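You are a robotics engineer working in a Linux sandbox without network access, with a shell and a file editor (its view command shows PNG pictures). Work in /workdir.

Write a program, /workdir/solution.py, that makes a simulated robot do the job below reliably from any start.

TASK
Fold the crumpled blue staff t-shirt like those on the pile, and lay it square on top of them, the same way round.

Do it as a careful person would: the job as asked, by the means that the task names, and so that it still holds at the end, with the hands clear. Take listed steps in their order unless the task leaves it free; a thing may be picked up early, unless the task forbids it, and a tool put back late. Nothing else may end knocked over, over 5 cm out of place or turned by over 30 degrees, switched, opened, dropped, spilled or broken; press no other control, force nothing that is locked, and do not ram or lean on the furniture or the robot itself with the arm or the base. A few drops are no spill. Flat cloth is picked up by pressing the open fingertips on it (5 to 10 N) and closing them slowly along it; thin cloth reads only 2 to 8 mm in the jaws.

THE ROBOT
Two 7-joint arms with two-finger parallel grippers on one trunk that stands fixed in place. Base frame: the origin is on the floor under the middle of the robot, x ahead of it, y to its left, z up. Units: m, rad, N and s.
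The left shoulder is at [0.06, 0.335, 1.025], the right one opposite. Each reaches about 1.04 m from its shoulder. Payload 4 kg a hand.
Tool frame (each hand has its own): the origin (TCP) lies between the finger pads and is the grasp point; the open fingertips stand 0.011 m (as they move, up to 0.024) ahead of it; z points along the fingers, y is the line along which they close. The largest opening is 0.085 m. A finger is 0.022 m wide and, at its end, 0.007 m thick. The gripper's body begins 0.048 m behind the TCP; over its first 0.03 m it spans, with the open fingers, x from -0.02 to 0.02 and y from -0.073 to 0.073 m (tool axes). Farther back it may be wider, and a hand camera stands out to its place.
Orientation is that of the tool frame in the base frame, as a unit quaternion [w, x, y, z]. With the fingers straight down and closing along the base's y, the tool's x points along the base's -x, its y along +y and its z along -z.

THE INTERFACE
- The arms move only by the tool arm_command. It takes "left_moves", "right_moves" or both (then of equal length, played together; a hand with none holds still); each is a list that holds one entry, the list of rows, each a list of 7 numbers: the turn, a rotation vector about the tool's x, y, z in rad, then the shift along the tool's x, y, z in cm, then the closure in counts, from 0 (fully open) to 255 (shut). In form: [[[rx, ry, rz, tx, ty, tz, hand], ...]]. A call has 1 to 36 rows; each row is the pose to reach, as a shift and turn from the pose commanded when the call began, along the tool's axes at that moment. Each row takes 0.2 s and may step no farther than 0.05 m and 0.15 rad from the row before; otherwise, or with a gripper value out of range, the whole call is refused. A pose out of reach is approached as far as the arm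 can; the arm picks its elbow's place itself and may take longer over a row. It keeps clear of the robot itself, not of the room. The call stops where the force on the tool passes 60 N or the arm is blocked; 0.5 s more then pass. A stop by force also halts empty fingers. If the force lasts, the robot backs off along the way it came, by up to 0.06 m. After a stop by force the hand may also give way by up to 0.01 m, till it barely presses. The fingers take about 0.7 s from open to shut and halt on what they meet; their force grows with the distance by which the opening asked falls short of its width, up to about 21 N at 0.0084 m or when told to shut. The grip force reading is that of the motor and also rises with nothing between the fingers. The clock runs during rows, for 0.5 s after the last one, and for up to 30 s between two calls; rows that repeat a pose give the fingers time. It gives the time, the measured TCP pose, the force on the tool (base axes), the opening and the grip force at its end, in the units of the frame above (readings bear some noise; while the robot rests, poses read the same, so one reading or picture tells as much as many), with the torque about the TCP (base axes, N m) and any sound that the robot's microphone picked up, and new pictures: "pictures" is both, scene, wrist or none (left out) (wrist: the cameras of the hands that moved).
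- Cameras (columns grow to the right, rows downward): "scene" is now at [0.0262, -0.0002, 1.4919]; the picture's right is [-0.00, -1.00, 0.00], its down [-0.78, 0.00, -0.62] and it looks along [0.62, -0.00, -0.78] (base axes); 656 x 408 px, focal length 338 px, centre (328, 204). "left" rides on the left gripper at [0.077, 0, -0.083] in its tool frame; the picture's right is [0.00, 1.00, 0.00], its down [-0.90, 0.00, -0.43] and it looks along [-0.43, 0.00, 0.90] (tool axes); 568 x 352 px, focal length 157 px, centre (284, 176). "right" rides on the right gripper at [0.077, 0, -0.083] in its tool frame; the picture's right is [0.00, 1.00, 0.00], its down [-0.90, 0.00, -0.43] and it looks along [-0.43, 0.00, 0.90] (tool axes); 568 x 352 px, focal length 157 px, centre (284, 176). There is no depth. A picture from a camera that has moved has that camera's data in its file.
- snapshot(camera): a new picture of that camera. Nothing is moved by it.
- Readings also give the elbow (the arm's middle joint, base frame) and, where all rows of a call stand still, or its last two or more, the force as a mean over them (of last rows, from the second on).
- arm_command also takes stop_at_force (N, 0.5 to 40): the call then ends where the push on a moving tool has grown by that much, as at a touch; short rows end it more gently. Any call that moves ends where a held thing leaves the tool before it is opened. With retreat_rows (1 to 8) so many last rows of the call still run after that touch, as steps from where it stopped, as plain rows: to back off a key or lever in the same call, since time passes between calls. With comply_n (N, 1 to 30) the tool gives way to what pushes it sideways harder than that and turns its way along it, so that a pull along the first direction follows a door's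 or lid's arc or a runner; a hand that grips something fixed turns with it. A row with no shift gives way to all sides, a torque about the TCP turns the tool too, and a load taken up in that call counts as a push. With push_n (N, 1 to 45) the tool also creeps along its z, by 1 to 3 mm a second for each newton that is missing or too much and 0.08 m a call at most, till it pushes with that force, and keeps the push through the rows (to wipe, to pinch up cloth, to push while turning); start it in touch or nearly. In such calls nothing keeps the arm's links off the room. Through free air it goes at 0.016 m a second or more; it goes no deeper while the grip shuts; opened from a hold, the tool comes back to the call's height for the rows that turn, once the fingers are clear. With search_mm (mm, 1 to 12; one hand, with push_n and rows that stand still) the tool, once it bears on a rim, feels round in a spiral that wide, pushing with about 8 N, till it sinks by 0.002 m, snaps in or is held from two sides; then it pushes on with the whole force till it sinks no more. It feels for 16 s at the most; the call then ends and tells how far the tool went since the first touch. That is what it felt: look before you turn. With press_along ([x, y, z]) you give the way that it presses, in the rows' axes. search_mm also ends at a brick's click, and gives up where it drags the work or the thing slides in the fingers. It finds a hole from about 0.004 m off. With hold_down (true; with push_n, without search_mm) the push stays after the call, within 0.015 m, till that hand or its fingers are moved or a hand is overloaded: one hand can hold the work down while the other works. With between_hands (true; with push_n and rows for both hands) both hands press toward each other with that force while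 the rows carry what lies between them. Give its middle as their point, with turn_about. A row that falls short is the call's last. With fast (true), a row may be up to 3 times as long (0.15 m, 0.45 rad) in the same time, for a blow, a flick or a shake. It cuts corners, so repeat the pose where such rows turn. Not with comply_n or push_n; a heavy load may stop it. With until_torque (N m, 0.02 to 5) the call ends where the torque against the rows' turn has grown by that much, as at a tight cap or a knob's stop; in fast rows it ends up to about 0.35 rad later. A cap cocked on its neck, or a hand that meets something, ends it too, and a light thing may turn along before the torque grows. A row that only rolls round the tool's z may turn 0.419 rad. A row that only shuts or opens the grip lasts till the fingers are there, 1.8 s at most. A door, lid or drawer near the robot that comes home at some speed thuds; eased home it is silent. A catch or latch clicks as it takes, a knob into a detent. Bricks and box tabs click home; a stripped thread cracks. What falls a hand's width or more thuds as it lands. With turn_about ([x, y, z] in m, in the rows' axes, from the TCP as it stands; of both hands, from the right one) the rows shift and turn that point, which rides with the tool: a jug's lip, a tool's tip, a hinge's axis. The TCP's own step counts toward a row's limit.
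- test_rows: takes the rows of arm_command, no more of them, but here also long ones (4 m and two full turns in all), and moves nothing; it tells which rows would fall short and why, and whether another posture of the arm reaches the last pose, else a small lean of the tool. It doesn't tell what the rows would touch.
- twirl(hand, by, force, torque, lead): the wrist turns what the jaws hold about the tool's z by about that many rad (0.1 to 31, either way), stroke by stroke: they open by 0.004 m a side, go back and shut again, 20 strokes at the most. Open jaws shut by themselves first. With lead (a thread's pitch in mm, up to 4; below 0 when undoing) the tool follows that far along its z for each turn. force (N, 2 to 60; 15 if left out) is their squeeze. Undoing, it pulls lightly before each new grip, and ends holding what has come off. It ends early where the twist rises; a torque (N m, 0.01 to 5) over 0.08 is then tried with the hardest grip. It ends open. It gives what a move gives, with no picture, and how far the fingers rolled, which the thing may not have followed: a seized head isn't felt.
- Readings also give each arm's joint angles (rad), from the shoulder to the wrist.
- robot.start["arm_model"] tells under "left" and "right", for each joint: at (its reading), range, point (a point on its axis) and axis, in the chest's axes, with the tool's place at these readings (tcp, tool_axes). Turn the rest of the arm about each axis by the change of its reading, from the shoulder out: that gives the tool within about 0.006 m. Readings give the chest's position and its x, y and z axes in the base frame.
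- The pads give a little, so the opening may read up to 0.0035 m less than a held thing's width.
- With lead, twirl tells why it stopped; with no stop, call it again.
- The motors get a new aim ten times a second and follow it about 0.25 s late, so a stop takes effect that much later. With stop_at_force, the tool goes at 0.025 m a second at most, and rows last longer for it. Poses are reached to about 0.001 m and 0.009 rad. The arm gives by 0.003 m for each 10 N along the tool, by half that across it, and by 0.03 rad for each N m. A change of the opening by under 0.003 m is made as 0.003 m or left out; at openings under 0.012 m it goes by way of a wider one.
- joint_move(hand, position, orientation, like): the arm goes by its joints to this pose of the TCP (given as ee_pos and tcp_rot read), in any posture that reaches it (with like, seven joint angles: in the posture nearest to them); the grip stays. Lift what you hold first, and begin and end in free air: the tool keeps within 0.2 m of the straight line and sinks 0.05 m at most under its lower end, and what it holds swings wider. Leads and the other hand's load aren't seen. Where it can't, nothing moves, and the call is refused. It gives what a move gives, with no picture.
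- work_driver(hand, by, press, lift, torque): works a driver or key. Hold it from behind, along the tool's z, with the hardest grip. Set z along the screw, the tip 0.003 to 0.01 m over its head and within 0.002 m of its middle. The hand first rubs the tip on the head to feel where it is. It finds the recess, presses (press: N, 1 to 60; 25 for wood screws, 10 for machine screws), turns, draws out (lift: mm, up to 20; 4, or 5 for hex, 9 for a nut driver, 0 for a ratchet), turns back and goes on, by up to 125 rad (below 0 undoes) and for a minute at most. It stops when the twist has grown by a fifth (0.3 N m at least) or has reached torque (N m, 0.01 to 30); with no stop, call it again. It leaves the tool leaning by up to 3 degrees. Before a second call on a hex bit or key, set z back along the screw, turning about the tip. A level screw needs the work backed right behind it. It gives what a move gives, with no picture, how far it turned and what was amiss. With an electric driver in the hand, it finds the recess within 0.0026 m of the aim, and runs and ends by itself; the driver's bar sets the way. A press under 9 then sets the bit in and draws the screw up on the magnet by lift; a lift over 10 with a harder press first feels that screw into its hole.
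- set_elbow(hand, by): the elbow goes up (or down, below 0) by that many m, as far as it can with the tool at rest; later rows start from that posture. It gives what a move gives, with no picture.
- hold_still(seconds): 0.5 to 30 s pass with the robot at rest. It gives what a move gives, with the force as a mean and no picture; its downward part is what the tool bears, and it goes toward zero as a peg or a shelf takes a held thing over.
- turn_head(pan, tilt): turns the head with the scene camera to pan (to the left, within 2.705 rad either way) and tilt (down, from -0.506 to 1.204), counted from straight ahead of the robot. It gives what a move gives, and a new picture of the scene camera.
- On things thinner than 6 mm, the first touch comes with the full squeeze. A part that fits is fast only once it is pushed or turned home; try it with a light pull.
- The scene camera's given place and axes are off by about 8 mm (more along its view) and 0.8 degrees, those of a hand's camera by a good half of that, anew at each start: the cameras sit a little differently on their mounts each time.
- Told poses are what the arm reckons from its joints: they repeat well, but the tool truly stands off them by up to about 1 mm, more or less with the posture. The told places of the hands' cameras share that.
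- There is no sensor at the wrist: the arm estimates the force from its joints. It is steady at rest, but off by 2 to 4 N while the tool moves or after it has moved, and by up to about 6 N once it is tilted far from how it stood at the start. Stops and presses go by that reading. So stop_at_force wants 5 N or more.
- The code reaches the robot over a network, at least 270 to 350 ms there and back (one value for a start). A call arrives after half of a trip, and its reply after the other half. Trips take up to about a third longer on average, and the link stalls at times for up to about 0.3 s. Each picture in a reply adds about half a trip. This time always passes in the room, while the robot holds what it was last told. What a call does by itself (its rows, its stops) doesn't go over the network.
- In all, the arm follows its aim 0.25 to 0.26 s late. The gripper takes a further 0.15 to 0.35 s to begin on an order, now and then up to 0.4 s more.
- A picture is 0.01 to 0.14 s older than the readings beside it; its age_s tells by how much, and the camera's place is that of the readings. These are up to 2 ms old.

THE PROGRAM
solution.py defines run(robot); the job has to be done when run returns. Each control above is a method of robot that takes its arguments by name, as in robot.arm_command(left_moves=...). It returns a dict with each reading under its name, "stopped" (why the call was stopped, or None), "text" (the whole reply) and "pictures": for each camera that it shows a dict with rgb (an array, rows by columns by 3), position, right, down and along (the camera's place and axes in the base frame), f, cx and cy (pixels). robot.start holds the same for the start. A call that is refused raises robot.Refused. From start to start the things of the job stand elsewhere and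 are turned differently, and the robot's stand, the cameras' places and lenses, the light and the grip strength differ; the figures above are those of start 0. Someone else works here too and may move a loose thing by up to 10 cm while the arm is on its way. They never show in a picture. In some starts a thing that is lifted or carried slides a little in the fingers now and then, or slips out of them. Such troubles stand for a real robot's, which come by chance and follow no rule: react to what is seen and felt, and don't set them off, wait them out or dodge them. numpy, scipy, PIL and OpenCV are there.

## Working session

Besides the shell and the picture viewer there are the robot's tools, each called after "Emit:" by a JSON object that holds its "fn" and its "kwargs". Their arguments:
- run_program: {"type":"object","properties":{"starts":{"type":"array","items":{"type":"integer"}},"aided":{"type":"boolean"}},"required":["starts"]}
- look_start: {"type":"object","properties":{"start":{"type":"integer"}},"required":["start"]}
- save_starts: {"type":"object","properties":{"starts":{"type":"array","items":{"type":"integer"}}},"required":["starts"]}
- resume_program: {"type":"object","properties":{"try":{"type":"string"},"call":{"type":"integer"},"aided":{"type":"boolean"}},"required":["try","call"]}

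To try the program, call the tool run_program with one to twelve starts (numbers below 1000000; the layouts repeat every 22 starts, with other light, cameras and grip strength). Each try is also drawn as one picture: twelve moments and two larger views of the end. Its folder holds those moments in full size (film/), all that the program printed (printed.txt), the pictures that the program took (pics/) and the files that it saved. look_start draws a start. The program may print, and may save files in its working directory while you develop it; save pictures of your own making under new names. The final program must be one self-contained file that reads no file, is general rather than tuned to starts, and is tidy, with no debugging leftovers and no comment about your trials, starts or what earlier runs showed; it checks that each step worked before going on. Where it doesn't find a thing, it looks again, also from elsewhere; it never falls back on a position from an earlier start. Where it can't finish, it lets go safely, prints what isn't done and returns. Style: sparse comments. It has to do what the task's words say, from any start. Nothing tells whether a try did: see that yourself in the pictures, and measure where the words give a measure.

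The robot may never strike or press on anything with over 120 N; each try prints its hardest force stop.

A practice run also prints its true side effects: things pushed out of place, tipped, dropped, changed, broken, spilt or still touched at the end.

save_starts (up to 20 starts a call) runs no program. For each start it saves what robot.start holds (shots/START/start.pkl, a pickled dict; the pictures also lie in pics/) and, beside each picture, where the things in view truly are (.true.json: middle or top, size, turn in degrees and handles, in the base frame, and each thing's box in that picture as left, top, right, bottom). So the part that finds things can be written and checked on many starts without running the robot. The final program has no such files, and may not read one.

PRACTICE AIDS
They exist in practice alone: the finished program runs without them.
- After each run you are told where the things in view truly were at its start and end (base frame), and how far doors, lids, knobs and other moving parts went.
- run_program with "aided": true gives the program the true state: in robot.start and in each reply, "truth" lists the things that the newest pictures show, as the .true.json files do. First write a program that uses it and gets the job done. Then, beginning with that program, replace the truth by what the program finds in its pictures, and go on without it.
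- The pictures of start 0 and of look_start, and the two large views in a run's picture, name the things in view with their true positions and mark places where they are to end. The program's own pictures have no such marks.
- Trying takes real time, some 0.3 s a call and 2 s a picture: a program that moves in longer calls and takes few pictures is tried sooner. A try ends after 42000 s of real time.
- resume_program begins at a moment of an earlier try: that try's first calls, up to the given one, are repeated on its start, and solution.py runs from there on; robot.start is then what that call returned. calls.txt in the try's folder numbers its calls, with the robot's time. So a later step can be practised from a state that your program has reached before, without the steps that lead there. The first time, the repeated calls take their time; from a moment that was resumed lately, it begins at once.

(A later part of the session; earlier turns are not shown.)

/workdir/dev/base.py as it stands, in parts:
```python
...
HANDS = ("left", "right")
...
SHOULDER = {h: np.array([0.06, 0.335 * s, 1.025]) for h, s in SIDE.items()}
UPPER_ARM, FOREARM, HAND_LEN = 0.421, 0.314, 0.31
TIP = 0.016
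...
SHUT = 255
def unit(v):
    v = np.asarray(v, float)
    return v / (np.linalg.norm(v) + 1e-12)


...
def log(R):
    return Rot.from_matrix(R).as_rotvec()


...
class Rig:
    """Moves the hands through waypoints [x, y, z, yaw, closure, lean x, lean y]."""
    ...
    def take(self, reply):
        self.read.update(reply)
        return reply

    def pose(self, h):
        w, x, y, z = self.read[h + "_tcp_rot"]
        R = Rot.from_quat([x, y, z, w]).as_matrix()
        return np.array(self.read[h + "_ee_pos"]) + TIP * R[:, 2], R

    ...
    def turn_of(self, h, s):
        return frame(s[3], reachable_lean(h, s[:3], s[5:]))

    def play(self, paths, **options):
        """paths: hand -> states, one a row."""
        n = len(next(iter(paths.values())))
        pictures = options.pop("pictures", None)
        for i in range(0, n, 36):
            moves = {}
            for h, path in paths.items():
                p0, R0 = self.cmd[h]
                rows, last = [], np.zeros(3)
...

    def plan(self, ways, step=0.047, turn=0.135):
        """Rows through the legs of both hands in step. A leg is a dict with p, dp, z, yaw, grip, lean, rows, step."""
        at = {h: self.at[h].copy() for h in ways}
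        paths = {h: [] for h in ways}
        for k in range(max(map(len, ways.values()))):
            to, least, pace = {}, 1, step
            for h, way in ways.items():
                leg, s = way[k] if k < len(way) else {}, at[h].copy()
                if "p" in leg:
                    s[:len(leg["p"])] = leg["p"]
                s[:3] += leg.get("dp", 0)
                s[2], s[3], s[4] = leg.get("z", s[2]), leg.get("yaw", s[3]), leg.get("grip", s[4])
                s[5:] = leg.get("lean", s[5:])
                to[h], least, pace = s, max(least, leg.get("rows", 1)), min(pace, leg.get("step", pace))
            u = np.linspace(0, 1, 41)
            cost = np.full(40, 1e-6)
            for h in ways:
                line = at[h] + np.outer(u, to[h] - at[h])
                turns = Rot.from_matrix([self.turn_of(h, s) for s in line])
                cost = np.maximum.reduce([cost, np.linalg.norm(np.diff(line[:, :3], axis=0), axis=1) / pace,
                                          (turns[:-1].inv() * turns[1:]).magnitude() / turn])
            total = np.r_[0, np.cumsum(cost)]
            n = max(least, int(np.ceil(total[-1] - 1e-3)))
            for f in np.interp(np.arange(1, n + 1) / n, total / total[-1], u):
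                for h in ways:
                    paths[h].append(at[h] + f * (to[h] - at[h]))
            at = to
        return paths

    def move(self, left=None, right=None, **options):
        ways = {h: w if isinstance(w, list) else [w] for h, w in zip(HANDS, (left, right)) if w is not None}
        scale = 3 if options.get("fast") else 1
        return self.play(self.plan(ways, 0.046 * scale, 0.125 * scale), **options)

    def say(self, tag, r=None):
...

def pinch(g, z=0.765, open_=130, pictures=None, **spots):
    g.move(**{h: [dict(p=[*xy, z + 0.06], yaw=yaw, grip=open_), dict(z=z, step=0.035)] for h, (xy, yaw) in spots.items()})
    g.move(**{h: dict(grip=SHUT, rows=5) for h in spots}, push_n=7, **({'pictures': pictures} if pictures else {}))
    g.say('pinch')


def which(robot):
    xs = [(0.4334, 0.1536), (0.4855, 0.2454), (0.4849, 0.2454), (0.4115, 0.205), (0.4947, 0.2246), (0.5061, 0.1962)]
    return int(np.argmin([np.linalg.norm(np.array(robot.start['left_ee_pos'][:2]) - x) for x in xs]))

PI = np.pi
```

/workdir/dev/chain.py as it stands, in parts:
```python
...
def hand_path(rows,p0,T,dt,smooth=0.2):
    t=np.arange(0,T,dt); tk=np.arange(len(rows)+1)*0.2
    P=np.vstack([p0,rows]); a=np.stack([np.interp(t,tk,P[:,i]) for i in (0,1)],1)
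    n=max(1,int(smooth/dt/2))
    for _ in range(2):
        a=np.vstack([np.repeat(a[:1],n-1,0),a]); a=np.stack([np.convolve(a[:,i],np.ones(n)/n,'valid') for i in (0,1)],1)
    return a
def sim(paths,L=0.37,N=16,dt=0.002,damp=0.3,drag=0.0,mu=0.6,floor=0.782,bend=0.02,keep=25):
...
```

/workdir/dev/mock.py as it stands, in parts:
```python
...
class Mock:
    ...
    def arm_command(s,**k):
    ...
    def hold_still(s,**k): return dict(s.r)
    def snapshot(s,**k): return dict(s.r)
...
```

```bash
cd /workdir; cat > dev/sw.py <<'EOF'

def easy_lean(h, p):
    """A lean away from the shoulder with which elbow and wrist share the work of reaching out."""
    d = np.asarray(p, float) - SHOULDER[h]
    far, hand = np.linalg.norm(d), HAND_LEN + TIP
    span = min(0.714, 0.714 - 0.27 * (0.99 - far) if h == "left" else 0.62 + 0.5 * (far - 0.74))
    return unit(d[:2]) * (np.arccos(-d[2] / far) - np.arccos(np.clip((far ** 2 + hand ** 2 - span ** 2) / (2 * far * hand), -1, 1)))


SW = {
    'a': [(0.691, 1.175), (0.618, 1.175), (0.576, 1.175), (0.655, 1.175), (0.727, 1.154), (0.725, 1.193), (0.733, 1.067), (0.707, 0.938), (0.665, 0.897), (0.622, 0.856), (0.59, 0.825)],
    'b': [(0.6, 1.175), (0.671, 1.175), (0.71, 1.175), (0.699, 1.175), (0.629, 1.175), (0.571, 1.175), (0.649, 1.175), (0.722, 1.155), (0.726, 1.187), (0.742, 1.074), (0.705, 0.926), (0.663, 0.889), (0.622, 0.852), (0.59, 0.825)],
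    'c': [(0.709, 1.175), (0.636, 1.175), (0.628, 1.175), (0.7, 1.175), (0.76, 1.149), (0.755, 1.2), (0.764, 1.072), (0.734, 0.966), (0.682, 0.916), (0.631, 0.865), (0.59, 0.825)],
}


def swing(g, pts, Y, wait=0, **k):
    P = {h: [np.array([x, Y[h], z]) for x, z in pts] for h in HANDS}
    g.move(**{h: dict(p=P[h][0], lean=easy_lean(h, P[h][0])) for h in HANDS})
    if wait:
        g.take(g.robot.hold_still(seconds=wait))
    t = g.read['clock']
    g.play({h: [np.r_[p, g.at[h][3:5], easy_lean(h, p)] for p in P[h][1:]] for h in HANDS}, fast=True, **k)
    print('took', round(g.read['clock'] - t - 0.88, 2), 'nominal', round(0.2 * (len(pts) - 1), 2))
EOF
cat > dev/e9.py <<'EOF'

def run(robot):
    g = Rig(robot)
    Y = {'left': -0.378, 'right': -0.63}
    g.move(left=dict(p=[0.5, 0.05, 1.0], yaw=PI, lean=[0.43, 0]), right=dict(p=[0.75, 0.05, 1.0], yaw=-PI, lean=[0.43, 0]))
    g.move(left=dict(p=[0.47, 0.2, 1.15]), right=dict(p=[0.72, 0.2, 1.15]))
    g.move(left=[dict(p=[0.52, -0.05, 1.18], yaw=0.75 * PI), dict(p=[0.56, Y['left'], 1.18], yaw=PI / 2)],
           right=[dict(p=[0.70, -0.23, 1.18], yaw=-1.25 * PI), dict(p=[0.56, Y['right'], 1.18], yaw=-1.5 * PI)])
    for k in 'aabbcc':
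        swing(g, [(x, max(z, 0.85)) for x, z in SW[k]], Y)
    for k in 'a':
        pts = SW[k]
        g.move(**{h: dict(p=[pts[0][0], Y[h], pts[0][1]], lean=easy_lean(h, [pts[0][0], Y[h], pts[0][1]])) for h in HANDS})
        for x, z in pts[1:]:
            q = {h: np.array(g.read[h + '_joint angles']) for h in HANDS}
            g.play({h: [np.r_[x, Y[h], z, g.at[h][3:5], easy_lean(h, [x, Y[h], z])]] for h in HANDS}, fast=True)
            print(x, z, *[np.round(g.read[h + '_joint angles'] - q[h], 2) for h in HANDS])
    print(g.read['left_joint angles'], g.read['right_joint angles'])
EOF
cat dev/base.py dev/sw.py dev/e9.py > solution.py; python3 dev/mock.py 0
```

```text
took 2.02 nominal 2.0
took 2.02 nominal 2.0
took 2.62 nominal 2.6
took 2.62 nominal 2.6
took 2.02 nominal 2.0
took 2.02 nominal 2.0
0.618 1.175 [0. 0. 0. 0. 0. 0. 0.] [0. 0. 0. 0. 0. 0. 0.]
0.576 1.175 [0. 0. 0. 0. 0. 0. 0.] [0. 0. 0. 0. 0. 0. 0.]
0.655 1.175 [0. 0. 0. 0. 0. 0. 0.] [0. 0. 0. 0. 0. 0. 0.]
0.727 1.154 [0. 0. 0. 0. 0. 0. 0.] [0. 0. 0. 0. 0. 0. 0.]
0.725 1.193 [0. 0. 0. 0. 0. 0. 0.] [0. 0. 0. 0. 0. 0. 0.]
0.733 1.067 [0. 0. 0. 0. 0. 0. 0.] [0. 0. 0. 0. 0. 0. 0.]
0.707 0.938 [0. 0. 0. 0. 0. 0. 0.] [0. 0. 0. 0. 0. 0. 0.]
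0.665 0.897 [0. 0. 0. 0. 0. 0. 0.] [0. 0. 0. 0. 0. 0. 0.]
0.622 0.856 [0. 0. 0. 0. 0. 0. 0.] [0. 0. 0. 0. 0. 0. 0.]
0.59 0.825 [0. 0. 0. 0. 0. 0. 0.] [0. 0. 0. 0. 0. 0. 0.]
[0.014, 0.293, -0.585, 1.436, 0.161, 1.459, 2.546] [-0.131, 0.326, -0.766, 1.524, 0.227, 1.382, 2.491]
```

Emit:
{"fn": "run_program", "kwargs": {"starts": [0], "aided": true}}

```text
start 0: the program ran to its end; ended at 70 s after 26 calls; force stops 0; side effects: none; picture: runs/011_start0/film.png
truly, at the start (base frame, m): blue staff t-shirt middle [0.627, 0.056, 0.761], its own corners (two of the hem, then the upper outer ends) [[0.542, -0.045, 0.742], [0.545, -0.078, 0.742], [0.507, 0.159, 0.742], [0.59, 0.282, 0.747]], the middle of its top edge [0.721, 0.218, 0.745], 27% lying open
truly, at the end (base frame, m): blue staff t-shirt middle [0.627, 0.056, 0.761], its own corners (two of the hem, then the upper outer ends) [[0.542, -0.045, 0.742], [0.545, -0.078, 0.742], [0.507, 0.159, 0.742], [0.59, 0.282, 0.747]], the middle of its top edge [0.721, 0.218, 0.745], 27% lying open; folded blue t-shirt middle [0.701, -0.501, 0.769], turned -86.0 degrees; folded blue t-shirt middle [0.71, -0.508, 0.749], turned -90.0 degrees
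took 2.72 nominal 2.0
took 2.72 nominal 2.0
took 2.62 nominal 2.6
took 3.32 nominal 2.6
took 2.82 nominal 2.0
took 2.02 nominal 2.0
0.618 1.175 [ 0.04 -0.1  -0.03  0.04 -0.04  0.18 -0.02] [ 0.01 -0.13  0.03  0.16  0.06  0.02  0.02]
0.576 1.175 [ 0.03 -0.05 -0.01  0.05 -0.02  0.07 -0.03] [-0.01 -0.08  0.01  0.08  0.04  0.01  0.02]
0.655 1.175 [-0.04  0.1   0.02 -0.1   0.03 -0.12  0.06] [ 0.    0.15 -0.02 -0.17 -0.07 -0.02 -0.02]
0.727 1.154 [-0.03  0.16  0.01 -0.12  0.02 -0.12  0.06] [-0.02  0.15 -0.06 -0.15 -0.02 -0.03 -0.05]
0.725 1.193 [-0.   -0.08  0.01 -0.    0.   -0.03 -0.01] [ 0.   -0.04  0.   -0.01  0.   -0.01  0.  ]
0.733 1.067 [ 0.    0.26  0.04  0.04 -0.02 -0.01 -0.01] [-0.01  0.14 -0.01  0.02 -0.02  0.01  0.01]
0.707 0.938 [ 0.02 -0.02 -0.01  0.03 -0.01  0.08  0.  ] [-0.03  0.13 -0.02  0.07 -0.02 -0.03  0.04]
0.665 0.897 [ 0.02 -0.02 -0.    0.06 -0.02  0.06 -0.03] [-0.02  0.04  0.01  0.07  0.01  0.05  0.02]
0.622 0.856 [ 0.04  0.01  0.01  0.04 -0.01  0.06 -0.04] [-0.02  0.02  0.    0.04  0.02  0.05  0.03]
0.59 0.825 [ 0.03  0.01  0.    0.02 -0.01  0.03 -0.02] [-0.03  0.03 -0.01  0.05  0.    0.01  0.04]
[0.84, 1.199, -0.293, 0.702, 0.4, 0.616, 0.456] [-0.384, 0.796, 0.248, 1.367, -0.236, 0.871, -0.88]
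```

View /workdir/runs/011_start0/film.png

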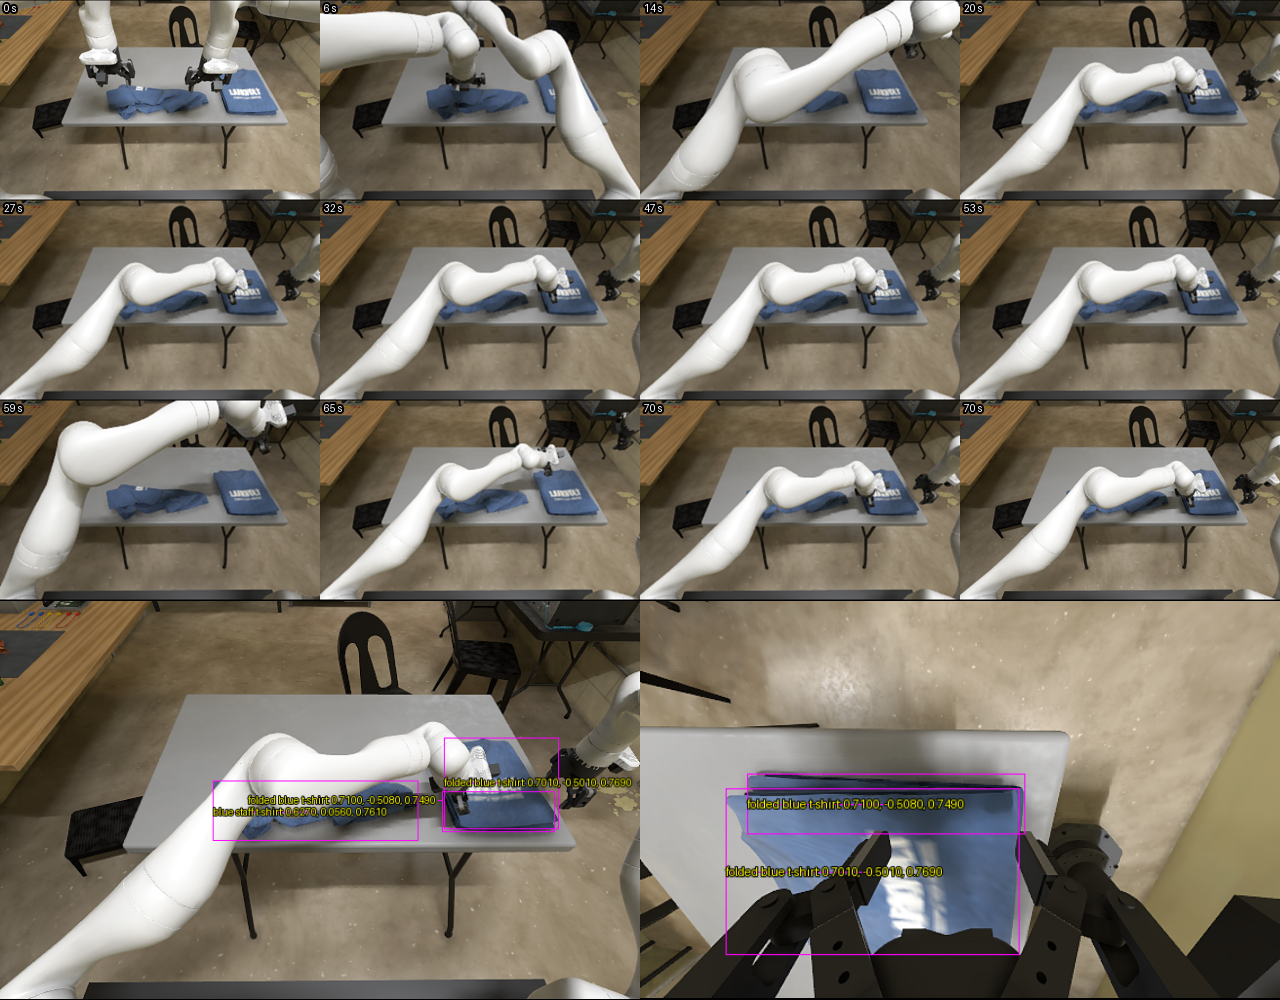

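```bash
cd /workdir; cat runs/011_start0/calls.txt; ls runs/011_start0 runs/011_start0/film
```

```text
1 5.9 s arm_command
2 8.5 s arm_command
3 14.3 s arm_command
4 16.2 s arm_command
5 19.8 s arm_command
6 23.0 s arm_command
7 26.6 s arm_command
8 29.0 s arm_command
9 32.5 s arm_command
10 35.8 s arm_command
11 40.0 s arm_command
12 43.2 s arm_command
13 46.9 s arm_command
14 50.1 s arm_command
15 53.0 s arm_command
16 55.6 s arm_command
17 57.4 s arm_command
18 59.2 s arm_command
19 60.2 s arm_command
20 61.3 s arm_command
21 63.0 s arm_command
22 64.7 s arm_command
23 65.7 s arm_command
24 66.8 s arm_command
25 68.9 s arm_command
26 70.0 s arm_command
runs/011_start0:
calls.txt
film
film.png
pics
printed.txt
solution.py

runs/011_start0/film:
00_0s.png
01_6s.png
02_14s.png
03_20s.png
04_27s.png
05_32s.png
06_47s.png
07_53s.png
08_59s.png
09_65s.png
10_70s.png
11_70s.png
```

```bash
cd /workdir; cat > dev/e9.py <<'EOF'

def run(robot):
    g = Rig(robot)
    Y = {'left': -0.378, 'right': -0.63}
    g.move(left=dict(p=[0.5, 0.05, 1.0], yaw=PI, lean=[0.43, 0], grip=255), right=dict(p=[0.75, 0.05, 1.0], yaw=-PI, lean=[0.43, 0], grip=255))
    g.move(left=dict(p=[0.47, 0.2, 1.15]), right=dict(p=[0.72, 0.2, 1.15]))
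    g.move(left=[dict(p=[0.52, -0.05, 1.18], yaw=0.75 * PI), dict(p=[0.56, Y['left'], 1.18], yaw=PI / 2)],
           right=[dict(p=[0.70, -0.23, 1.18], yaw=-1.25 * PI), dict(p=[0.56, Y['right'], 1.18], yaw=-1.5 * PI)])
    def err(x, z):
        return [np.round(1000 * (g.pose(h)[0] - [x, Y[h], z])).tolist() for h in HANDS]
    for k in 'aa':
        pts = SW[k]
        g.move(**{h: dict(p=[pts[0][0], Y[h], pts[0][1]], lean=easy_lean(h, [pts[0][0], Y[h], pts[0][1]])) for h in HANDS})
        for x, z in pts[1:-2]:
            q = {h: np.array(g.read[h + '_joint angles']) for h in HANDS}
            t = g.read['clock']
            r = g.play({h: [np.r_[x, Y[h], z, g.at[h][3:5], easy_lean(h, [x, Y[h], z])]] for h in HANDS}, fast=True)
            print(x, z, round(g.read['clock'] - t, 2), err(x, z), np.round(g.read['left_joint angles'] - q['left'], 2), r['stopped'], r['text'].split('clock')[0][:200].replace('\n', ' '))
    for n in (3, 5, 6, 7, 8, 9, 9, 9):
        pts = SW['a'][:n]
        swing(g, pts, Y)
        print(n, err(*pts[-1]), g.read['text'].split('clock')[0][:200].replace('\n', ' '))
EOF
cat dev/base.py dev/sw.py dev/e9.py > solution.py
```

```text
(no output)
```

Emit:
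{"fn": "run_program", "kwargs": {"starts": [0], "aided": true}}

```text
start 0: the program crashed; ended at 71 s after 34 calls; force stops 0; side effects: none; picture: runs/012_start0/film.png
truly, at the start (base frame, m): blue staff t-shirt middle [0.627, 0.056, 0.761], its own corners (two of the hem, then the upper outer ends) [[0.542, -0.045, 0.742], [0.545, -0.078, 0.742], [0.507, 0.159, 0.742], [0.59, 0.282, 0.747]], the middle of its top edge [0.721, 0.218, 0.745], 27% lying open
truly, at the end (base frame, m): blue staff t-shirt middle [0.627, 0.056, 0.761], its own corners (two of the hem, then the upper outer ends) [[0.542, -0.045, 0.742], [0.545, -0.078, 0.742], [0.507, 0.159, 0.742], [0.59, 0.282, 0.747]], the middle of its top edge [0.721, 0.218, 0.745], 27% lying open; folded blue t-shirt middle [0.71, -0.505, 0.769], turned -89.0 degrees; folded blue t-shirt middle [0.716, -0.512, 0.749], turned -91.0 degrees
0.    0.06 -0.02  0.07 -0.03] None 
0.618 1.175 1.1 [[3.0, 1.0, -2.0], [1.0, 1.0, -2.0]] [ 0.04 -0.11  0.    0.11 -0.02  0.12 -0.07] None 
0.576 1.175 1.7 [[2.0, 0.0, 1.0], [0.0, -0.0, -0.0]] [ 0.02 -0.05 -0.02  0.05 -0.02  0.06 -0.02] None 
0.655 1.175 1.1 [[-2.0, -3.0, 5.0], [-0.0, -1.0, 2.0]] [-0.04  0.1   0.01 -0.12  0.02 -0.11  0.08] None 
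0.727 1.154 1.0 [[-0.0, -3.0, -15.0], [-1.0, -1.0, 2.0]] [-0.04  0.15  0.01 -0.1   0.02 -0.13  0.06] None 
0.725 1.193 1.8 [[-1.0, 3.0, 15.0], [0.0, 0.0, -1.0]] [ 0.02 -0.07  0.05  0.03  0.02 -0.06 -0.06] None 
0.733 1.067 1.6 [[0.0, -0.0, -100.0], [-0.0, 0.0, 6.0]] [ 0.    0.22  0.03  0.03 -0.01  0.01 -0.01] stopped in row 1 (left hand): the arm was blocked; the commanded pose is now the measured one 
0.707 0.938 1.3 [[-1.0, 1.0, -15.0], [1.0, -0.0, -3.0]] [ 0.    0.02 -0.04  0.01 -0.02  0.08  0.04] None 
0.665 0.897 2.0 [[0.0, 1.0, 2.0], [1.0, -1.0, -1.0]] [ 0.02 -0.02 -0.01  0.04 -0.02  0.09 -0.01] None 
took 0.52 nominal 0.4
3 [[4.0, -3.0, 3.0], [-0.0, 0.0, -1.0]] 
took 1.52 nominal 0.8
5 [[2.0, -2.0, 0.0], [-1.0, -0.0, 0.0]] 
took 1.12 nominal 1.0
6 [[5.0, -2.0, -3.0], [-0.0, -0.0, -0.0]] 
took 1.62 nominal 1.2
7 [[1.0, -2.0, -107.0], [1.0, -3.0, 13.0]] 
took 1.92 nominal 1.4
8 [[-7.0, 8.0, -106.0], [1.0, 1.0, 2.0]] 
took 2.02 nominal 1.6
9 [[-16.0, 17.0, -115.0], [0.0, 1.0, -1.0]] 
Traceback (most recent call last):
  File "solution.py", line 224, in run
    swing(g, pts, Y)
    ~~~~~^^^^^^^^^^^
  File "solution.py", line 198, in swing
    g.move(**{h: dict(p=P[h][0], lean=easy_lean(h, P[h][0])) for h in HANDS})
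    ~~~~~~^^^^^^^^^^^^^^^^^^^^^^^^^^^^^^^^^^^^^^^^^^^^^^^^^^^^^^^^^^^^^^^^^^^
  File "solution.py", line 149, in move
    return self.play(self.plan(ways, 0.046 * scale, 0.125 * scale), **options)
           ~~~~~~~~~^^^^^^^^^^^^^^^^^^^^^^^^^^^^^^^^^^^^^^^^^^^^^^^^^^^^^^^^^^
  File "solution.py", line 99, in play
    reply = self.take(self.robot.arm_command(**moves, **options))
                      ~~~~~~~~~~~~~~~~~~~~~~^^^^^^^^^^^^^^^^^^^^
Refused: row 1 steps farther than a row can; nothing moved
```

```bash
cd /workdir; cat runs/012_start0/printed.txt | cut -c1-260
```

```text
0.618 1.175 1.0 [[1.0, -0.0, -2.0], [1.0, 1.0, -2.0]] [ 0.04 -0.11 -0.    0.12 -0.03  0.11 -0.06] None 
0.576 1.175 1.9 [[1.0, 1.0, 0.0], [0.0, 1.0, -2.0]] [ 0.02 -0.05 -0.02  0.05 -0.02  0.06 -0.02] None 
0.655 1.175 1.0 [[-3.0, -1.0, 4.0], [1.0, 0.0, 1.0]] [-0.04  0.1   0.01 -0.11  0.02 -0.11  0.08] None 
0.727 1.154 1.0 [[0.0, -2.0, -15.0], [0.0, -1.0, 2.0]] [-0.03  0.15  0.02 -0.12  0.03 -0.12  0.05] None 
0.725 1.193 1.8 [[-1.0, 2.0, 15.0], [-0.0, -0.0, -1.0]] [ 0.01 -0.06  0.02  0.01  0.01 -0.04 -0.02] None 
0.733 1.067 1.6 [[1.0, 1.0, -101.0], [1.0, -3.0, 10.0]] [ 0.    0.22  0.03  0.04 -0.01  0.   -0.  ] stopped in row 1 (left hand): the arm was blocked; the commanded pose is now the measured one 
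0.707 0.938 1.1 [[-1.0, 0.0, 2.0], [2.0, 0.0, 12.0]] [ 0.01 -0.   -0.02  0.02 -0.01  0.08  0.01] None 
0.665 0.897 2.0 [[-1.0, 1.0, -0.0], [-2.0, 1.0, -13.0]] [ 0.03 -0.    0.    0.06 -0.02  0.07 -0.03] None 
0.618 1.175 1.1 [[3.0, 1.0, -2.0], [1.0, 1.0, -2.0]] [ 0.04 -0.11  0.    0.11 -0.02  0.12 -0.07] None 
0.576 1.175 1.7 [[2.0, 0.0, 1.0], [0.0, -0.0, -0.0]] [ 0.02 -0.05 -0.02  0.05 -0.02  0.06 -0.02] None 
0.655 1.175 1.1 [[-2.0, -3.0, 5.0], [-0.0, -1.0, 2.0]] [-0.04  0.1   0.01 -0.12  0.02 -0.11  0.08] None 
0.727 1.154 1.0 [[-0.0, -3.0, -15.0], [-1.0, -1.0, 2.0]] [-0.04  0.15  0.01 -0.1   0.02 -0.13  0.06] None 
0.725 1.193 1.8 [[-1.0, 3.0, 15.0], [0.0, 0.0, -1.0]] [ 0.02 -0.07  0.05  0.03  0.02 -0.06 -0.06] None 
0.733 1.067 1.6 [[0.0, -0.0, -100.0], [-0.0, 0.0, 6.0]] [ 0.    0.22  0.03  0.03 -0.01  0.01 -0.01] stopped in row 1 (left hand): the arm was blocked; the commanded pose is now the measured one 
0.707 0.938 1.3 [[-1.0, 1.0, -15.0], [1.0, -0.0, -3.0]] [ 0.    0.02 -0.04  0.01 -0.02  0.08  0.04] None 
0.665 0.897 2.0 [[0.0, 1.0, 2.0], [1.0, -1.0, -1.0]] [ 0.02 -0.02 -0.01  0.04 -0.02  0.09 -0.01] None 
took 0.52 nominal 0.4
3 [[4.0, -3.0, 3.0], [-0.0, 0.0, -1.0]] 
took 1.52 nominal 0.8
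5 [[2.0, -2.0, 0.0], [-1.0, -0.0, 0.0]] 
took 1.12 nominal 1.0
6 [[5.0, -2.0, -3.0], [-0.0, -0.0, -0.0]] 
took 1.62 nominal 1.2
7 [[1.0, -2.0, -107.0], [1.0, -3.0, 13.0]] 
took 1.92 nominal 1.4
8 [[-7.0, 8.0, -106.0], [1.0, 1.0, 2.0]] 
took 2.02 nominal 1.6
9 [[-16.0, 17.0, -115.0], [0.0, 1.0, -1.0]] 
Traceback (most recent call last):
  File "solution.py", line 224, in run
    swing(g, pts, Y)
    ~~~~~^^^^^^^^^^^
  File "solution.py", line 198, in swing
    g.move(**{h: dict(p=P[h][0], lean=easy_lean(h, P[h][0])) for h in HANDS})
    ~~~~~~^^^^^^^^^^^^^^^^^^^^^^^^^^^^^^^^^^^^^^^^^^^^^^^^^^^^^^^^^^^^^^^^^^^
  File "solution.py", line 149, in move
    return self.play(self.plan(ways, 0.046 * scale, 0.125 * scale), **options)
           ~~~~~~~~~^^^^^^^^^^^^^^^^^^^^^^^^^^^^^^^^^^^^^^^^^^^^^^^^^^^^^^^^^^
  File "solution.py", line 99, in play
    reply = self.take(self.robot.arm_command(**moves, **options))
                      ~~~~~~~~~~~~~~~~~~~~~~^^^^^^^^^^^^^^^^^^^^
Refused: row 1 steps farther than a row can; nothing moved
```

```bash
cd /workdir/dev; cat > chain5.py <<'EOF'
from chain import *
import sys,cv2
A,B,H=0.421,0.314,0.326
def planar(x,z,y,sy,span):
    dx,dy,dz=x-0.06,y-sy,z-1.025
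    r=np.hypot(dx,dy); D=np.hypot(r,dz); s=np.minimum(span(D),0.714)
    el=np.arctan2(dz,r)
    wel=el+np.arccos(np.clip((D*D+s*s-H*H)/(2*D*s),-1,1))
    hel=el-np.arccos(np.clip((D*D+H*H-s*s)/(2*D*H),-1,1))
    up=wel+np.arccos((s*s+A*A-B*B)/(2*s*A)); bend=np.pi-np.arccos((A*A+B*B-s*s)/(2*A*B))
    return np.stack([np.arctan2(dy,dx),up,bend,up-bend-hel],-1),hel+np.pi/2,D,wel
DM=float(sys.argv[1]); NP=int(sys.argv[2]); ACC=float(sys.argv[3])
L=lambda x,z: planar(x,z,-0.378,0.335,lambda D:0.714-0.27*(0.99-D))
R=lambda x,z: planar(x,z,-0.63,-0.335,lambda D:0.62+0.5*(D-0.74))
V=((0,0.2,1.0),(1.5,0.2,1.0),(0,0.35,1.0),(1.5,0.35,1.0),(0.5,0.3,1.08),(0.5,0.3,0.92))
z0=1.17; ND=5
def rows_of(v):
    x=v[:NP+ND]; z=np.r_[[z0]*NP,v[NP+ND:]]
    p=np.c_[x,z]; b=np.array([0.58,0.825])
    return np.vstack([p,[p[-1]+(b-p[-1])*f for f in (0.35,0.62,0.84,1)]])
def cost(vs,ret=False):
    paths=[];pen=[]
    for v in vs:
        p=rows_of(v); ql,_,D,wel=L(*p.T); qr,_,_,_=R(*p.T)
        dq=np.maximum(np.abs(np.diff(ql,axis=0)).max(1),np.abs(np.diff(qr,axis=0)).max(1))
        acc=np.diff(np.r_[wel[0],0.6*wel+0.4*ql[:,1]-0.4*(ql[0,1]-wel[0])],2)
        pen.append(np.maximum(dq-0.15,0).sum()*1.5+np.maximum(D-DM,0).sum()*10+np.maximum(p[:,1]-1.21,0).sum()*5+np.maximum(acc-ACC,0).sum()*3)
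        for drag,sm,ts in V:
            h=hand_path(p[1:],p[0],5.2,0.002,sm); paths.append(h[np.minimum((np.arange(int((NP+12)*100))/ts).astype(int),len(h)-1)])
    o=sim(np.array(paths),drag=np.array([d[0] for d in V]*len(vs)),N=12); K=len(V)
    sc=o[-1,:,-1,0].reshape(-1,K)
    if ret: return sc,o
    return -(0.6*sc.min(1)+0.4*sc.mean(1))+np.array(pen)
xe=0.06+np.sqrt(DM**2-.713**2-.1**2)
seq={4:[-.06,-.06,0,.06,.06],5:[0,-.06,-.06,0,.06,.06],6:[.06,.06,0,-.06,-.06,.06,.06],7:[.06,.06,0,-.06,-.06,0,.06,.06]}[NP]
x=xe-0.02-sum(seq)+np.r_[0,np.cumsum(seq)]
m=np.r_[x,xe-0.01,xe-0.02,xe-0.04,z0-0.02,z0-0.03,z0-0.11,z0-0.19,z0-0.25]
C=np.eye(len(m))*0.012**2; rng=np.random.default_rng(0)
for it in range(60):
    vs=rng.multivariate_normal(m,C,60); c=cost(vs); e=vs[np.argsort(c)[:12]]
    C=0.78*C+0.22*(e-m).T@(e-m)/12; m=e.mean(0)
sc,o=cost([m],True); p=rows_of(m)
np.set_printoptions(precision=3,suppress=True,linewidth=150)
print(DM,NP,ACC,sc[0],cost([m])); print(np.c_[p,L(*p.T)[1],R(*p.T)[1],np.r_[0,np.abs(np.diff(L(*p.T)[0],axis=0)).max(1)],np.r_[0,np.abs(np.diff(R(*p.T)[0],axis=0)).max(1)],np.r_[0,np.diff(L(*p.T)[3])]])
print([tuple(np.round(a,3).tolist()) for a in p])
EOF
(python3 chain5.py 0.99 4 0.03; python3 chain5.py 0.99 7 0.03) > /tmp/a.txt & (python3 chain5.py 1.01 4 0.03; python3 chain5.py 1.01 7 0.03) > /tmp/b.txt; wait; cat /tmp/a.txt /tmp/b.txt
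```

```text
0.99 4 0.03 [0.903 0.894 0.901 0.89  0.888 0.912] [-0.892]
[[ 0.67   1.17   1.132  0.747  0.     0.     0.   ]
 [ 0.643  1.17   1.088  0.727  0.042  0.054  0.023]
 [ 0.585  1.17   1.004  0.689  0.082  0.112  0.045]
 [ 0.589  1.17   1.011  0.692  0.006  0.009 -0.003]
 [ 0.665  1.162  1.11   0.729  0.11   0.142 -0.067]
 [ 0.725  1.188  1.266  0.82   0.123  0.146 -0.038]
 [ 0.732  1.159  1.238  0.782  0.032  0.042 -0.031]
 [ 0.732  1.065  1.113  0.64   0.071  0.105 -0.082]
 [ 0.663  0.944  0.857  0.396  0.117  0.142 -0.072]
 [ 0.634  0.902  0.774  0.306  0.033  0.044 -0.031]
 [ 0.611  0.87   0.715  0.237  0.02   0.034 -0.027]
 [ 0.593  0.844  0.67   0.182  0.018  0.032 -0.024]
 [ 0.58   0.825  0.638  0.142  0.015  0.025 -0.018]]
[(0.67, 1.17), (0.643, 1.17), (0.585, 1.17), (0.589, 1.17), (0.665, 1.162), (0.725, 1.188), (0.732, 1.159), (0.732, 1.065), (0.663, 0.944), (0.634, 0.902), (0.611, 0.87), (0.593, 0.844), (0.58, 0.825)]
0.99 7 0.03 [0.892 0.904 0.894 0.901 0.885 0.914] [-0.89]
[[ 0.658  1.17   1.111  0.737  0.     0.     0.   ]
 [ 0.683  1.17   1.154  0.757  0.042  0.052 -0.022]
 [ 0.687  1.17   1.162  0.76   0.008  0.01  -0.004]
 [ 0.672  1.17   1.134  0.748  0.027  0.033  0.015]
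 [ 0.63   1.17   1.067  0.718  0.065  0.084  0.035]
 [ 0.568  1.17   0.983  0.679  0.083  0.115  0.046]
 [ 0.588  1.17   1.008  0.691  0.025  0.036 -0.014]
 [ 0.665  1.164  1.114  0.733  0.112  0.147 -0.066]
 [ 0.726  1.19   1.271  0.824  0.124  0.147 -0.039]
 [ 0.733  1.143  1.217  0.758  0.044  0.06  -0.046]
 [ 0.712  1.027  1.029  0.565  0.064  0.105 -0.088]
 [ 0.665  0.937  0.855  0.389  0.072  0.089 -0.062]
 [ 0.635  0.898  0.773  0.302  0.034  0.045 -0.028]
 [ 0.612  0.867  0.715  0.235  0.022  0.03  -0.025]
 [ 0.594  0.843  0.67   0.181  0.017  0.028 -0.022]
 [ 0.58   0.825  0.638  0.142  0.013  0.023 -0.017]]
[(0.658, 1.17), (0.683, 1.17), (0.687, 1.17), (0.672, 1.17), (0.63, 1.17), (0.568, 1.17), (0.588, 1.17), (0.665, 1.164), (0.726, 1.19), (0.733, 1.143), (0.712, 1.027), (0.665, 0.937), (0.635, 0.898), (0.612, 0.867), (0.594, 0.843), (0.58, 0.825)]
1.01 4 0.03 [0.903 0.884 0.908 0.892 0.888 0.909] [-0.889]
[[ 0.66   1.17   1.115  0.739  0.     0.     0.   ]
 [ 0.634  1.17   1.074  0.721  0.04   0.053  0.022]
 [ 0.588  1.17   1.008  0.691  0.064  0.088  0.035]
 [ 0.664  1.17   1.121  0.742  0.11   0.148 -0.06 ]
 [ 0.728  1.187  1.271  0.821  0.129  0.149 -0.051]
 [ 0.755  1.191  1.374  0.851  0.145  0.067 -0.042]
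 [ 0.749  1.108  1.211  0.72   0.116  0.07  -0.047]
 [ 0.713  1.003  1.006  0.533  0.101  0.094 -0.064]
 [ 0.662  0.921  0.838  0.365  0.074  0.092 -0.052]
 [ 0.633  0.887  0.763  0.287  0.033  0.044 -0.023]
 [ 0.611  0.861  0.709  0.226  0.022  0.029 -0.02 ]
 [ 0.593  0.84   0.667  0.177  0.016  0.022 -0.018]
 [ 0.58   0.825  0.638  0.142  0.012  0.018 -0.014]]
[(0.66, 1.17), (0.634, 1.17), (0.588, 1.17), (0.664, 1.17), (0.728, 1.187), (0.755, 1.191), (0.749, 1.108), (0.713, 1.003), (0.662, 0.921), (0.633, 0.887), (0.611, 0.861), (0.593, 0.84), (0.58, 0.825)]
1.01 7 0.03 [0.902 0.893 0.901 0.893 0.894 0.92 ] [-0.896]
[[ 0.625  1.17   1.06   0.714  0.     0.     0.   ]
 [ 0.67   1.17   1.131  0.746  0.069  0.09  -0.038]
 [ 0.689  1.17   1.165  0.761  0.033  0.04  -0.018]
 [ 0.684  1.17   1.156  0.757  0.008  0.01   0.005]
 [ 0.655  1.17   1.106  0.735  0.048  0.06   0.026]
 [ 0.624  1.17   1.059  0.714  0.046  0.06   0.025]
 [ 0.67   1.17   1.131  0.747  0.07   0.091 -0.038]
 [ 0.732  1.186  1.279  0.822  0.133  0.144 -0.051]
 [ 0.756  1.184  1.366  0.842  0.129  0.059 -0.042]
 [ 0.753  1.108  1.226  0.724  0.092  0.07  -0.048]
 [ 0.711  0.995  0.996  0.52   0.125  0.107 -0.065]
 [ 0.67   0.931  0.86   0.388  0.061  0.076 -0.039]
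 [ 0.638  0.894  0.777  0.301  0.038  0.05  -0.024]
 [ 0.614  0.865  0.716  0.235  0.024  0.033 -0.022]
 [ 0.594  0.842  0.67   0.181  0.018  0.024 -0.02 ]
 [ 0.58   0.825  0.638  0.142  0.013  0.02  -0.015]]
[(0.625, 1.17), (0.67, 1.17), (0.689, 1.17), (0.684, 1.17), (0.655, 1.17), (0.624, 1.17), (0.67, 1.17), (0.732, 1.186), (0.756, 1.184), (0.753, 1.108), (0.711, 0.995), (0.67, 0.931), (0.638, 0.894), (0.614, 0.865), (0.594, 0.842), (0.58, 0.825)]
```

```bash
cd /workdir; python3 - <<'EOF'
s=open('dev/base.py').read()
a=s.index('    def play(self'); b=s.index('    def plan(self')
new='''    def rows(self, paths, scale):
        """The paths as rows from the commanded poses, with steps that are too long split."""
        table = []
        for h, path in paths.items():
            p0, R0 = self.cmd[h]
            rows = [np.r_[np.zeros(6), self.at[h][4]]]
            for s in path:
                R = self.turn_of(h, s)
                turn, shift = log(R0.T @ R), R0.T @ (s[:3] - p0 - TIP * (R[:, 2] - R0[:, 2]))
                turn = min((turn, turn - 2 * np.pi * unit(turn)), key=lambda t: np.linalg.norm(t - rows[-1][:3]))
                rows.append(np.r_[turn, 100 * shift, s[4]])
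            table.append(rows)
        table, out = np.array(table), []
        for a, b in zip(table.swapaxes(0, 1), table.swapaxes(0, 1)[1:]):
            turn = (Rot.from_rotvec(a[:, :3]).inv() * Rot.from_rotvec(b[:, :3])).magnitude().max()
            n = int(max(turn / 0.145, np.linalg.norm((b - a)[:, 3:6], axis=1).max() / 4.9) / scale) + 1
            out += [a + (b - a) * (i + 1) / n for i in range(n)]
        return {h + "_moves": [[[*map(float, r[i, :6]), int(round(r[i, 6]))] for r in out]] for i, h in enumerate(paths)}

    def play(self, paths, pictures=None, **options):
        """Runs the paths (hand -> one state a row) until they end or the robot stops."""
        n = len(next(iter(paths.values())))
        size = int(np.ceil(n / np.ceil(n / 30)))
        for i in range(0, n, size):
            parts = {h: np.array(path[i:i + size]) for h, path in paths.items()}
            if pictures and i + size >= n:
                options["pictures"] = pictures
            reply = self.take(self.robot.arm_command(**self.rows(parts, 3 if options.get("fast") else 1), **options))
            for h, part in parts.items():
                s, (p, R) = part[-1].copy(), self.pose(h)
                self.cmd[h] = s[:3].copy(), self.turn_of(h, s)
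                if reply["stopped"] or "push_n" in options or np.linalg.norm(p - s[:3]) > 0.025:
                    if reply["stopped"]:
                        s = part[::-1][np.argmin(np.linalg.norm(part[::-1, :3] - p, axis=1))].copy()
                    s[:3] = p
                    self.cmd[h] = p, (R if np.linalg.norm(log(self.turn_of(h, s).T @ R)) > 0.02 else self.turn_of(h, s))
                self.at[h] = s
            if reply["stopped"]:
                break
        return reply

'''
s=s[:a]+new+s[b:]
a=s.index('def pinch(g'); b=s.index('def which')
s=s[:a]+'''def pinch(g, z=0.7485, open_=130, lean=(0, 0), push=6, **spots):
    g.move(**{h: [dict(p=[*xy, z + 0.05], yaw=yaw, grip=open_, lean=lean)] for h, (xy, yaw) in spots.items()})
    g.move(**{h: [dict(z=z, step=0.03)] for h in spots})
    g.say('down')
    g.move(**{h: dict(grip=SHUT, rows=2) for h in spots}, push_n=push)
    g.say('pinch')


def both(g, legs, **k):
    return g.move(left=legs('left'), right=legs('right'), **k)


'''+s[b:]
open('dev/base.py','w').write(s)
EOF
cat > dev/sw.py <<'EOF'

def easy_lean(h, p):
    """A lean away from the shoulder with which elbow and wrist share the work of reaching out."""
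    d = np.asarray(p, float) - SHOULDER[h]
    far, hand = np.linalg.norm(d), HAND_LEN + TIP
    span = min(0.714, 0.714 - 0.27 * (0.99 - far) if h == "left" else 0.62 + 0.5 * (far - 0.74))
    return unit(d[:2]) * (np.arccos(-d[2] / far) - np.arccos(np.clip((far ** 2 + hand ** 2 - span ** 2) / (2 * far * hand), -1, 1)))


SW = {
    'a': [(0.67, 1.17), (0.643, 1.17), (0.585, 1.17), (0.589, 1.17), (0.665, 1.162), (0.725, 1.188), (0.732, 1.159), (0.732, 1.065), (0.663, 0.944), (0.634, 0.902), (0.611, 0.87), (0.593, 0.844), (0.58, 0.825)],
    'b': [(0.625, 1.17), (0.67, 1.17), (0.689, 1.17), (0.684, 1.17), (0.655, 1.17), (0.624, 1.17), (0.67, 1.17), (0.732, 1.186), (0.756, 1.184), (0.753, 1.108), (0.711, 0.995), (0.67, 0.931), (0.638, 0.894), (0.614, 0.865), (0.594, 0.842), (0.58, 0.825)],
}


def swing(g, pts, Y, wait=0, **k):
    P = {h: [np.array([x, Y[h], z]) for x, z in pts] for h in HANDS}
    g.move(**{h: dict(p=P[h][0], lean=easy_lean(h, P[h][0])) for h in HANDS})
    if wait:
        g.take(g.robot.hold_still(seconds=wait))
    t = g.read['clock']
    g.play({h: [np.r_[p, g.at[h][3:5], easy_lean(h, p)] for p in P[h][1:]] for h in HANDS}, fast=True, **k)
    print('took', round(g.read['clock'] - t - 0.88, 2), 'nominal', round(0.2 * (len(pts) - 1), 2))
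EOF
cat > dev/e9.py <<'EOF'

def run(robot):
    g = Rig(robot)
    Y = {'left': -0.378, 'right': -0.63}
    g.move(left=dict(p=[0.5, 0.05, 1.0], yaw=PI, lean=[0.43, 0], grip=255), right=dict(p=[0.75, 0.05, 1.0], yaw=-PI, lean=[0.43, 0], grip=255))
    g.move(left=dict(p=[0.47, 0.2, 1.15]), right=dict(p=[0.72, 0.2, 1.15]))
    g.move(left=[dict(p=[0.52, -0.05, 1.18], yaw=0.75 * PI), dict(p=[0.56, Y['left'], 1.18], yaw=PI / 2)],
           right=[dict(p=[0.70, -0.23, 1.18], yaw=-1.25 * PI), dict(p=[0.56, Y['right'], 1.18], yaw=-1.5 * PI)])
    def err(x, z):
        return [np.round(1000 * (g.pose(h)[0] - [x, Y[h], z])).tolist() for h in HANDS]
    for k, n in (('a', 13), ('a', 10), ('a', 11), ('b', 16), ('b', 12), ('b', 13)):
        pts = SW[k][:n]
        swing(g, pts, Y)
        print(k, n, err(*pts[-1]), g.read['stopped'])
    t = g.read['clock']
    for i in range(3):
        r = robot.test_rows(left_moves=[[[0, 0, 0, 0, 0, 0, 255]]])
        print(list(r.keys())[:30], r.get('clock'))
    for i in range(3):
        r = robot.snapshot(camera='left')
        print(list(r.keys())[:30], r.get('clock'))
    for x in (0.76, 0.78, 0.79, 0.80, 0.81):
        p = [x, Y['left'], 1.14]
        g.move(left=dict(p=p, lean=easy_lean('left', p)))
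        print(x, np.round(g.pose('left')[0], 3), g.read['stopped'], g.read['left_joint angles'], g.read['clock'])
EOF
cat dev/base.py dev/sw.py dev/e9.py > solution.py
```

```text
(no output)
```

Emit:
{"fn": "run_program", "kwargs": {"starts": [0], "aided": true}}

```text
start 0: the program ran to its end; ended at 63 s after 26 calls; force stops 0; side effects: none; picture: runs/013_start0/film.png
truly, at the start (base frame, m): blue staff t-shirt middle [0.627, 0.056, 0.761], its own corners (two of the hem, then the upper outer ends) [[0.542, -0.045, 0.742], [0.545, -0.078, 0.742], [0.507, 0.159, 0.742], [0.59, 0.282, 0.747]], the middle of its top edge [0.721, 0.218, 0.745], 27% lying open
truly, at the end (base frame, m): blue staff t-shirt middle [0.627, 0.056, 0.761], its own corners (two of the hem, then the upper outer ends) [[0.542, -0.045, 0.742], [0.545, -0.078, 0.742], [0.507, 0.159, 0.742], [0.59, 0.282, 0.747]], the middle of its top edge [0.721, 0.218, 0.745], 27% lying open; folded blue t-shirt middle [0.71, -0.504, 0.769], turned -89.0 degrees; folded blue t-shirt middle [0.716, -0.512, 0.749], turned -91.0 degrees
took 3.12 nominal 2.4
a 13 [[-1.0, -1.0, -1.0], [1.0, 0.0, 0.0]] None
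took 2.52 nominal 1.8
a 10 [[0.0, 0.0, -0.0], [2.0, 1.0, -0.0]] None
took 1.92 nominal 2.0
a 11 [[0.0, -1.0, 2.0], [0.0, 0.0, -0.0]] None
took 3.12 nominal 3.0
b 16 [[-0.0, -0.0, 2.0], [0.0, -0.0, -0.0]] None
took 2.92 nominal 2.2
b 12 [[0.0, -0.0, -1.0], [0.0, -0.0, -1.0]] None
took 3.02 nominal 2.4
b 13 [[0.0, 0.0, -1.0], [1.0, -0.0, 0.0]] None
['stopped', 'text', 'every row is in reach', 'truth', 'pictures'] None
['stopped', 'text', 'every row is in reach', 'truth', 'pictures'] None
['stopped', 'text', 'every row is in reach', 'truth', 'pictures'] None
['stopped', 'text', 'taken', 'truth', 'pictures'] None
['stopped', 'text', 'taken', 'truth', 'pictures'] None
['stopped', 'text', 'taken', 'truth', 'pictures'] None
0.76 [ 0.759 -0.379  1.14 ] None [0.728, 1.079, -0.286, 0.504, 0.511, 0.286, 0.51] 56.8
0.78 [ 0.779 -0.379  1.139] None [0.731, 1.114, -0.201, 0.513, 0.527, 0.143, 0.44] 58.0
0.79 [ 0.789 -0.378  1.138] None [0.75, 1.133, -0.086, 0.518, 0.51, 0.052, 0.363] 59.9
0.8 [ 0.8   -0.378  1.139] None [0.78, 1.162, 0.098, 0.524, 0.433, -0.077, 0.281] 61.6
0.81 [ 0.81  -0.378  1.141] None [0.855, 1.251, 0.468, 0.518, 0.031, -0.288, 0.332] 63.1
```

```bash
cd /workdir; cat runs/013_start0/printed.txt | cut -c1-260 | head -14
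```

```text
took 3.12 nominal 2.4
a 13 [[-1.0, -1.0, -1.0], [1.0, 0.0, 0.0]] None
took 2.52 nominal 1.8
a 10 [[0.0, 0.0, -0.0], [2.0, 1.0, -0.0]] None
took 1.92 nominal 2.0
a 11 [[0.0, -1.0, 2.0], [0.0, 0.0, -0.0]] None
took 3.12 nominal 3.0
b 16 [[-0.0, -0.0, 2.0], [0.0, -0.0, -0.0]] None
took 2.92 nominal 2.2
b 12 [[0.0, -0.0, -1.0], [0.0, -0.0, -1.0]] None
took 3.02 nominal 2.4
b 13 [[0.0, 0.0, -1.0], [1.0, -0.0, 0.0]] None
['stopped', 'text', 'every row is in reach', 'truth', 'pictures'] None
['stopped', 'text', 'every row is in reach', 'truth', 'pictures'] None
```

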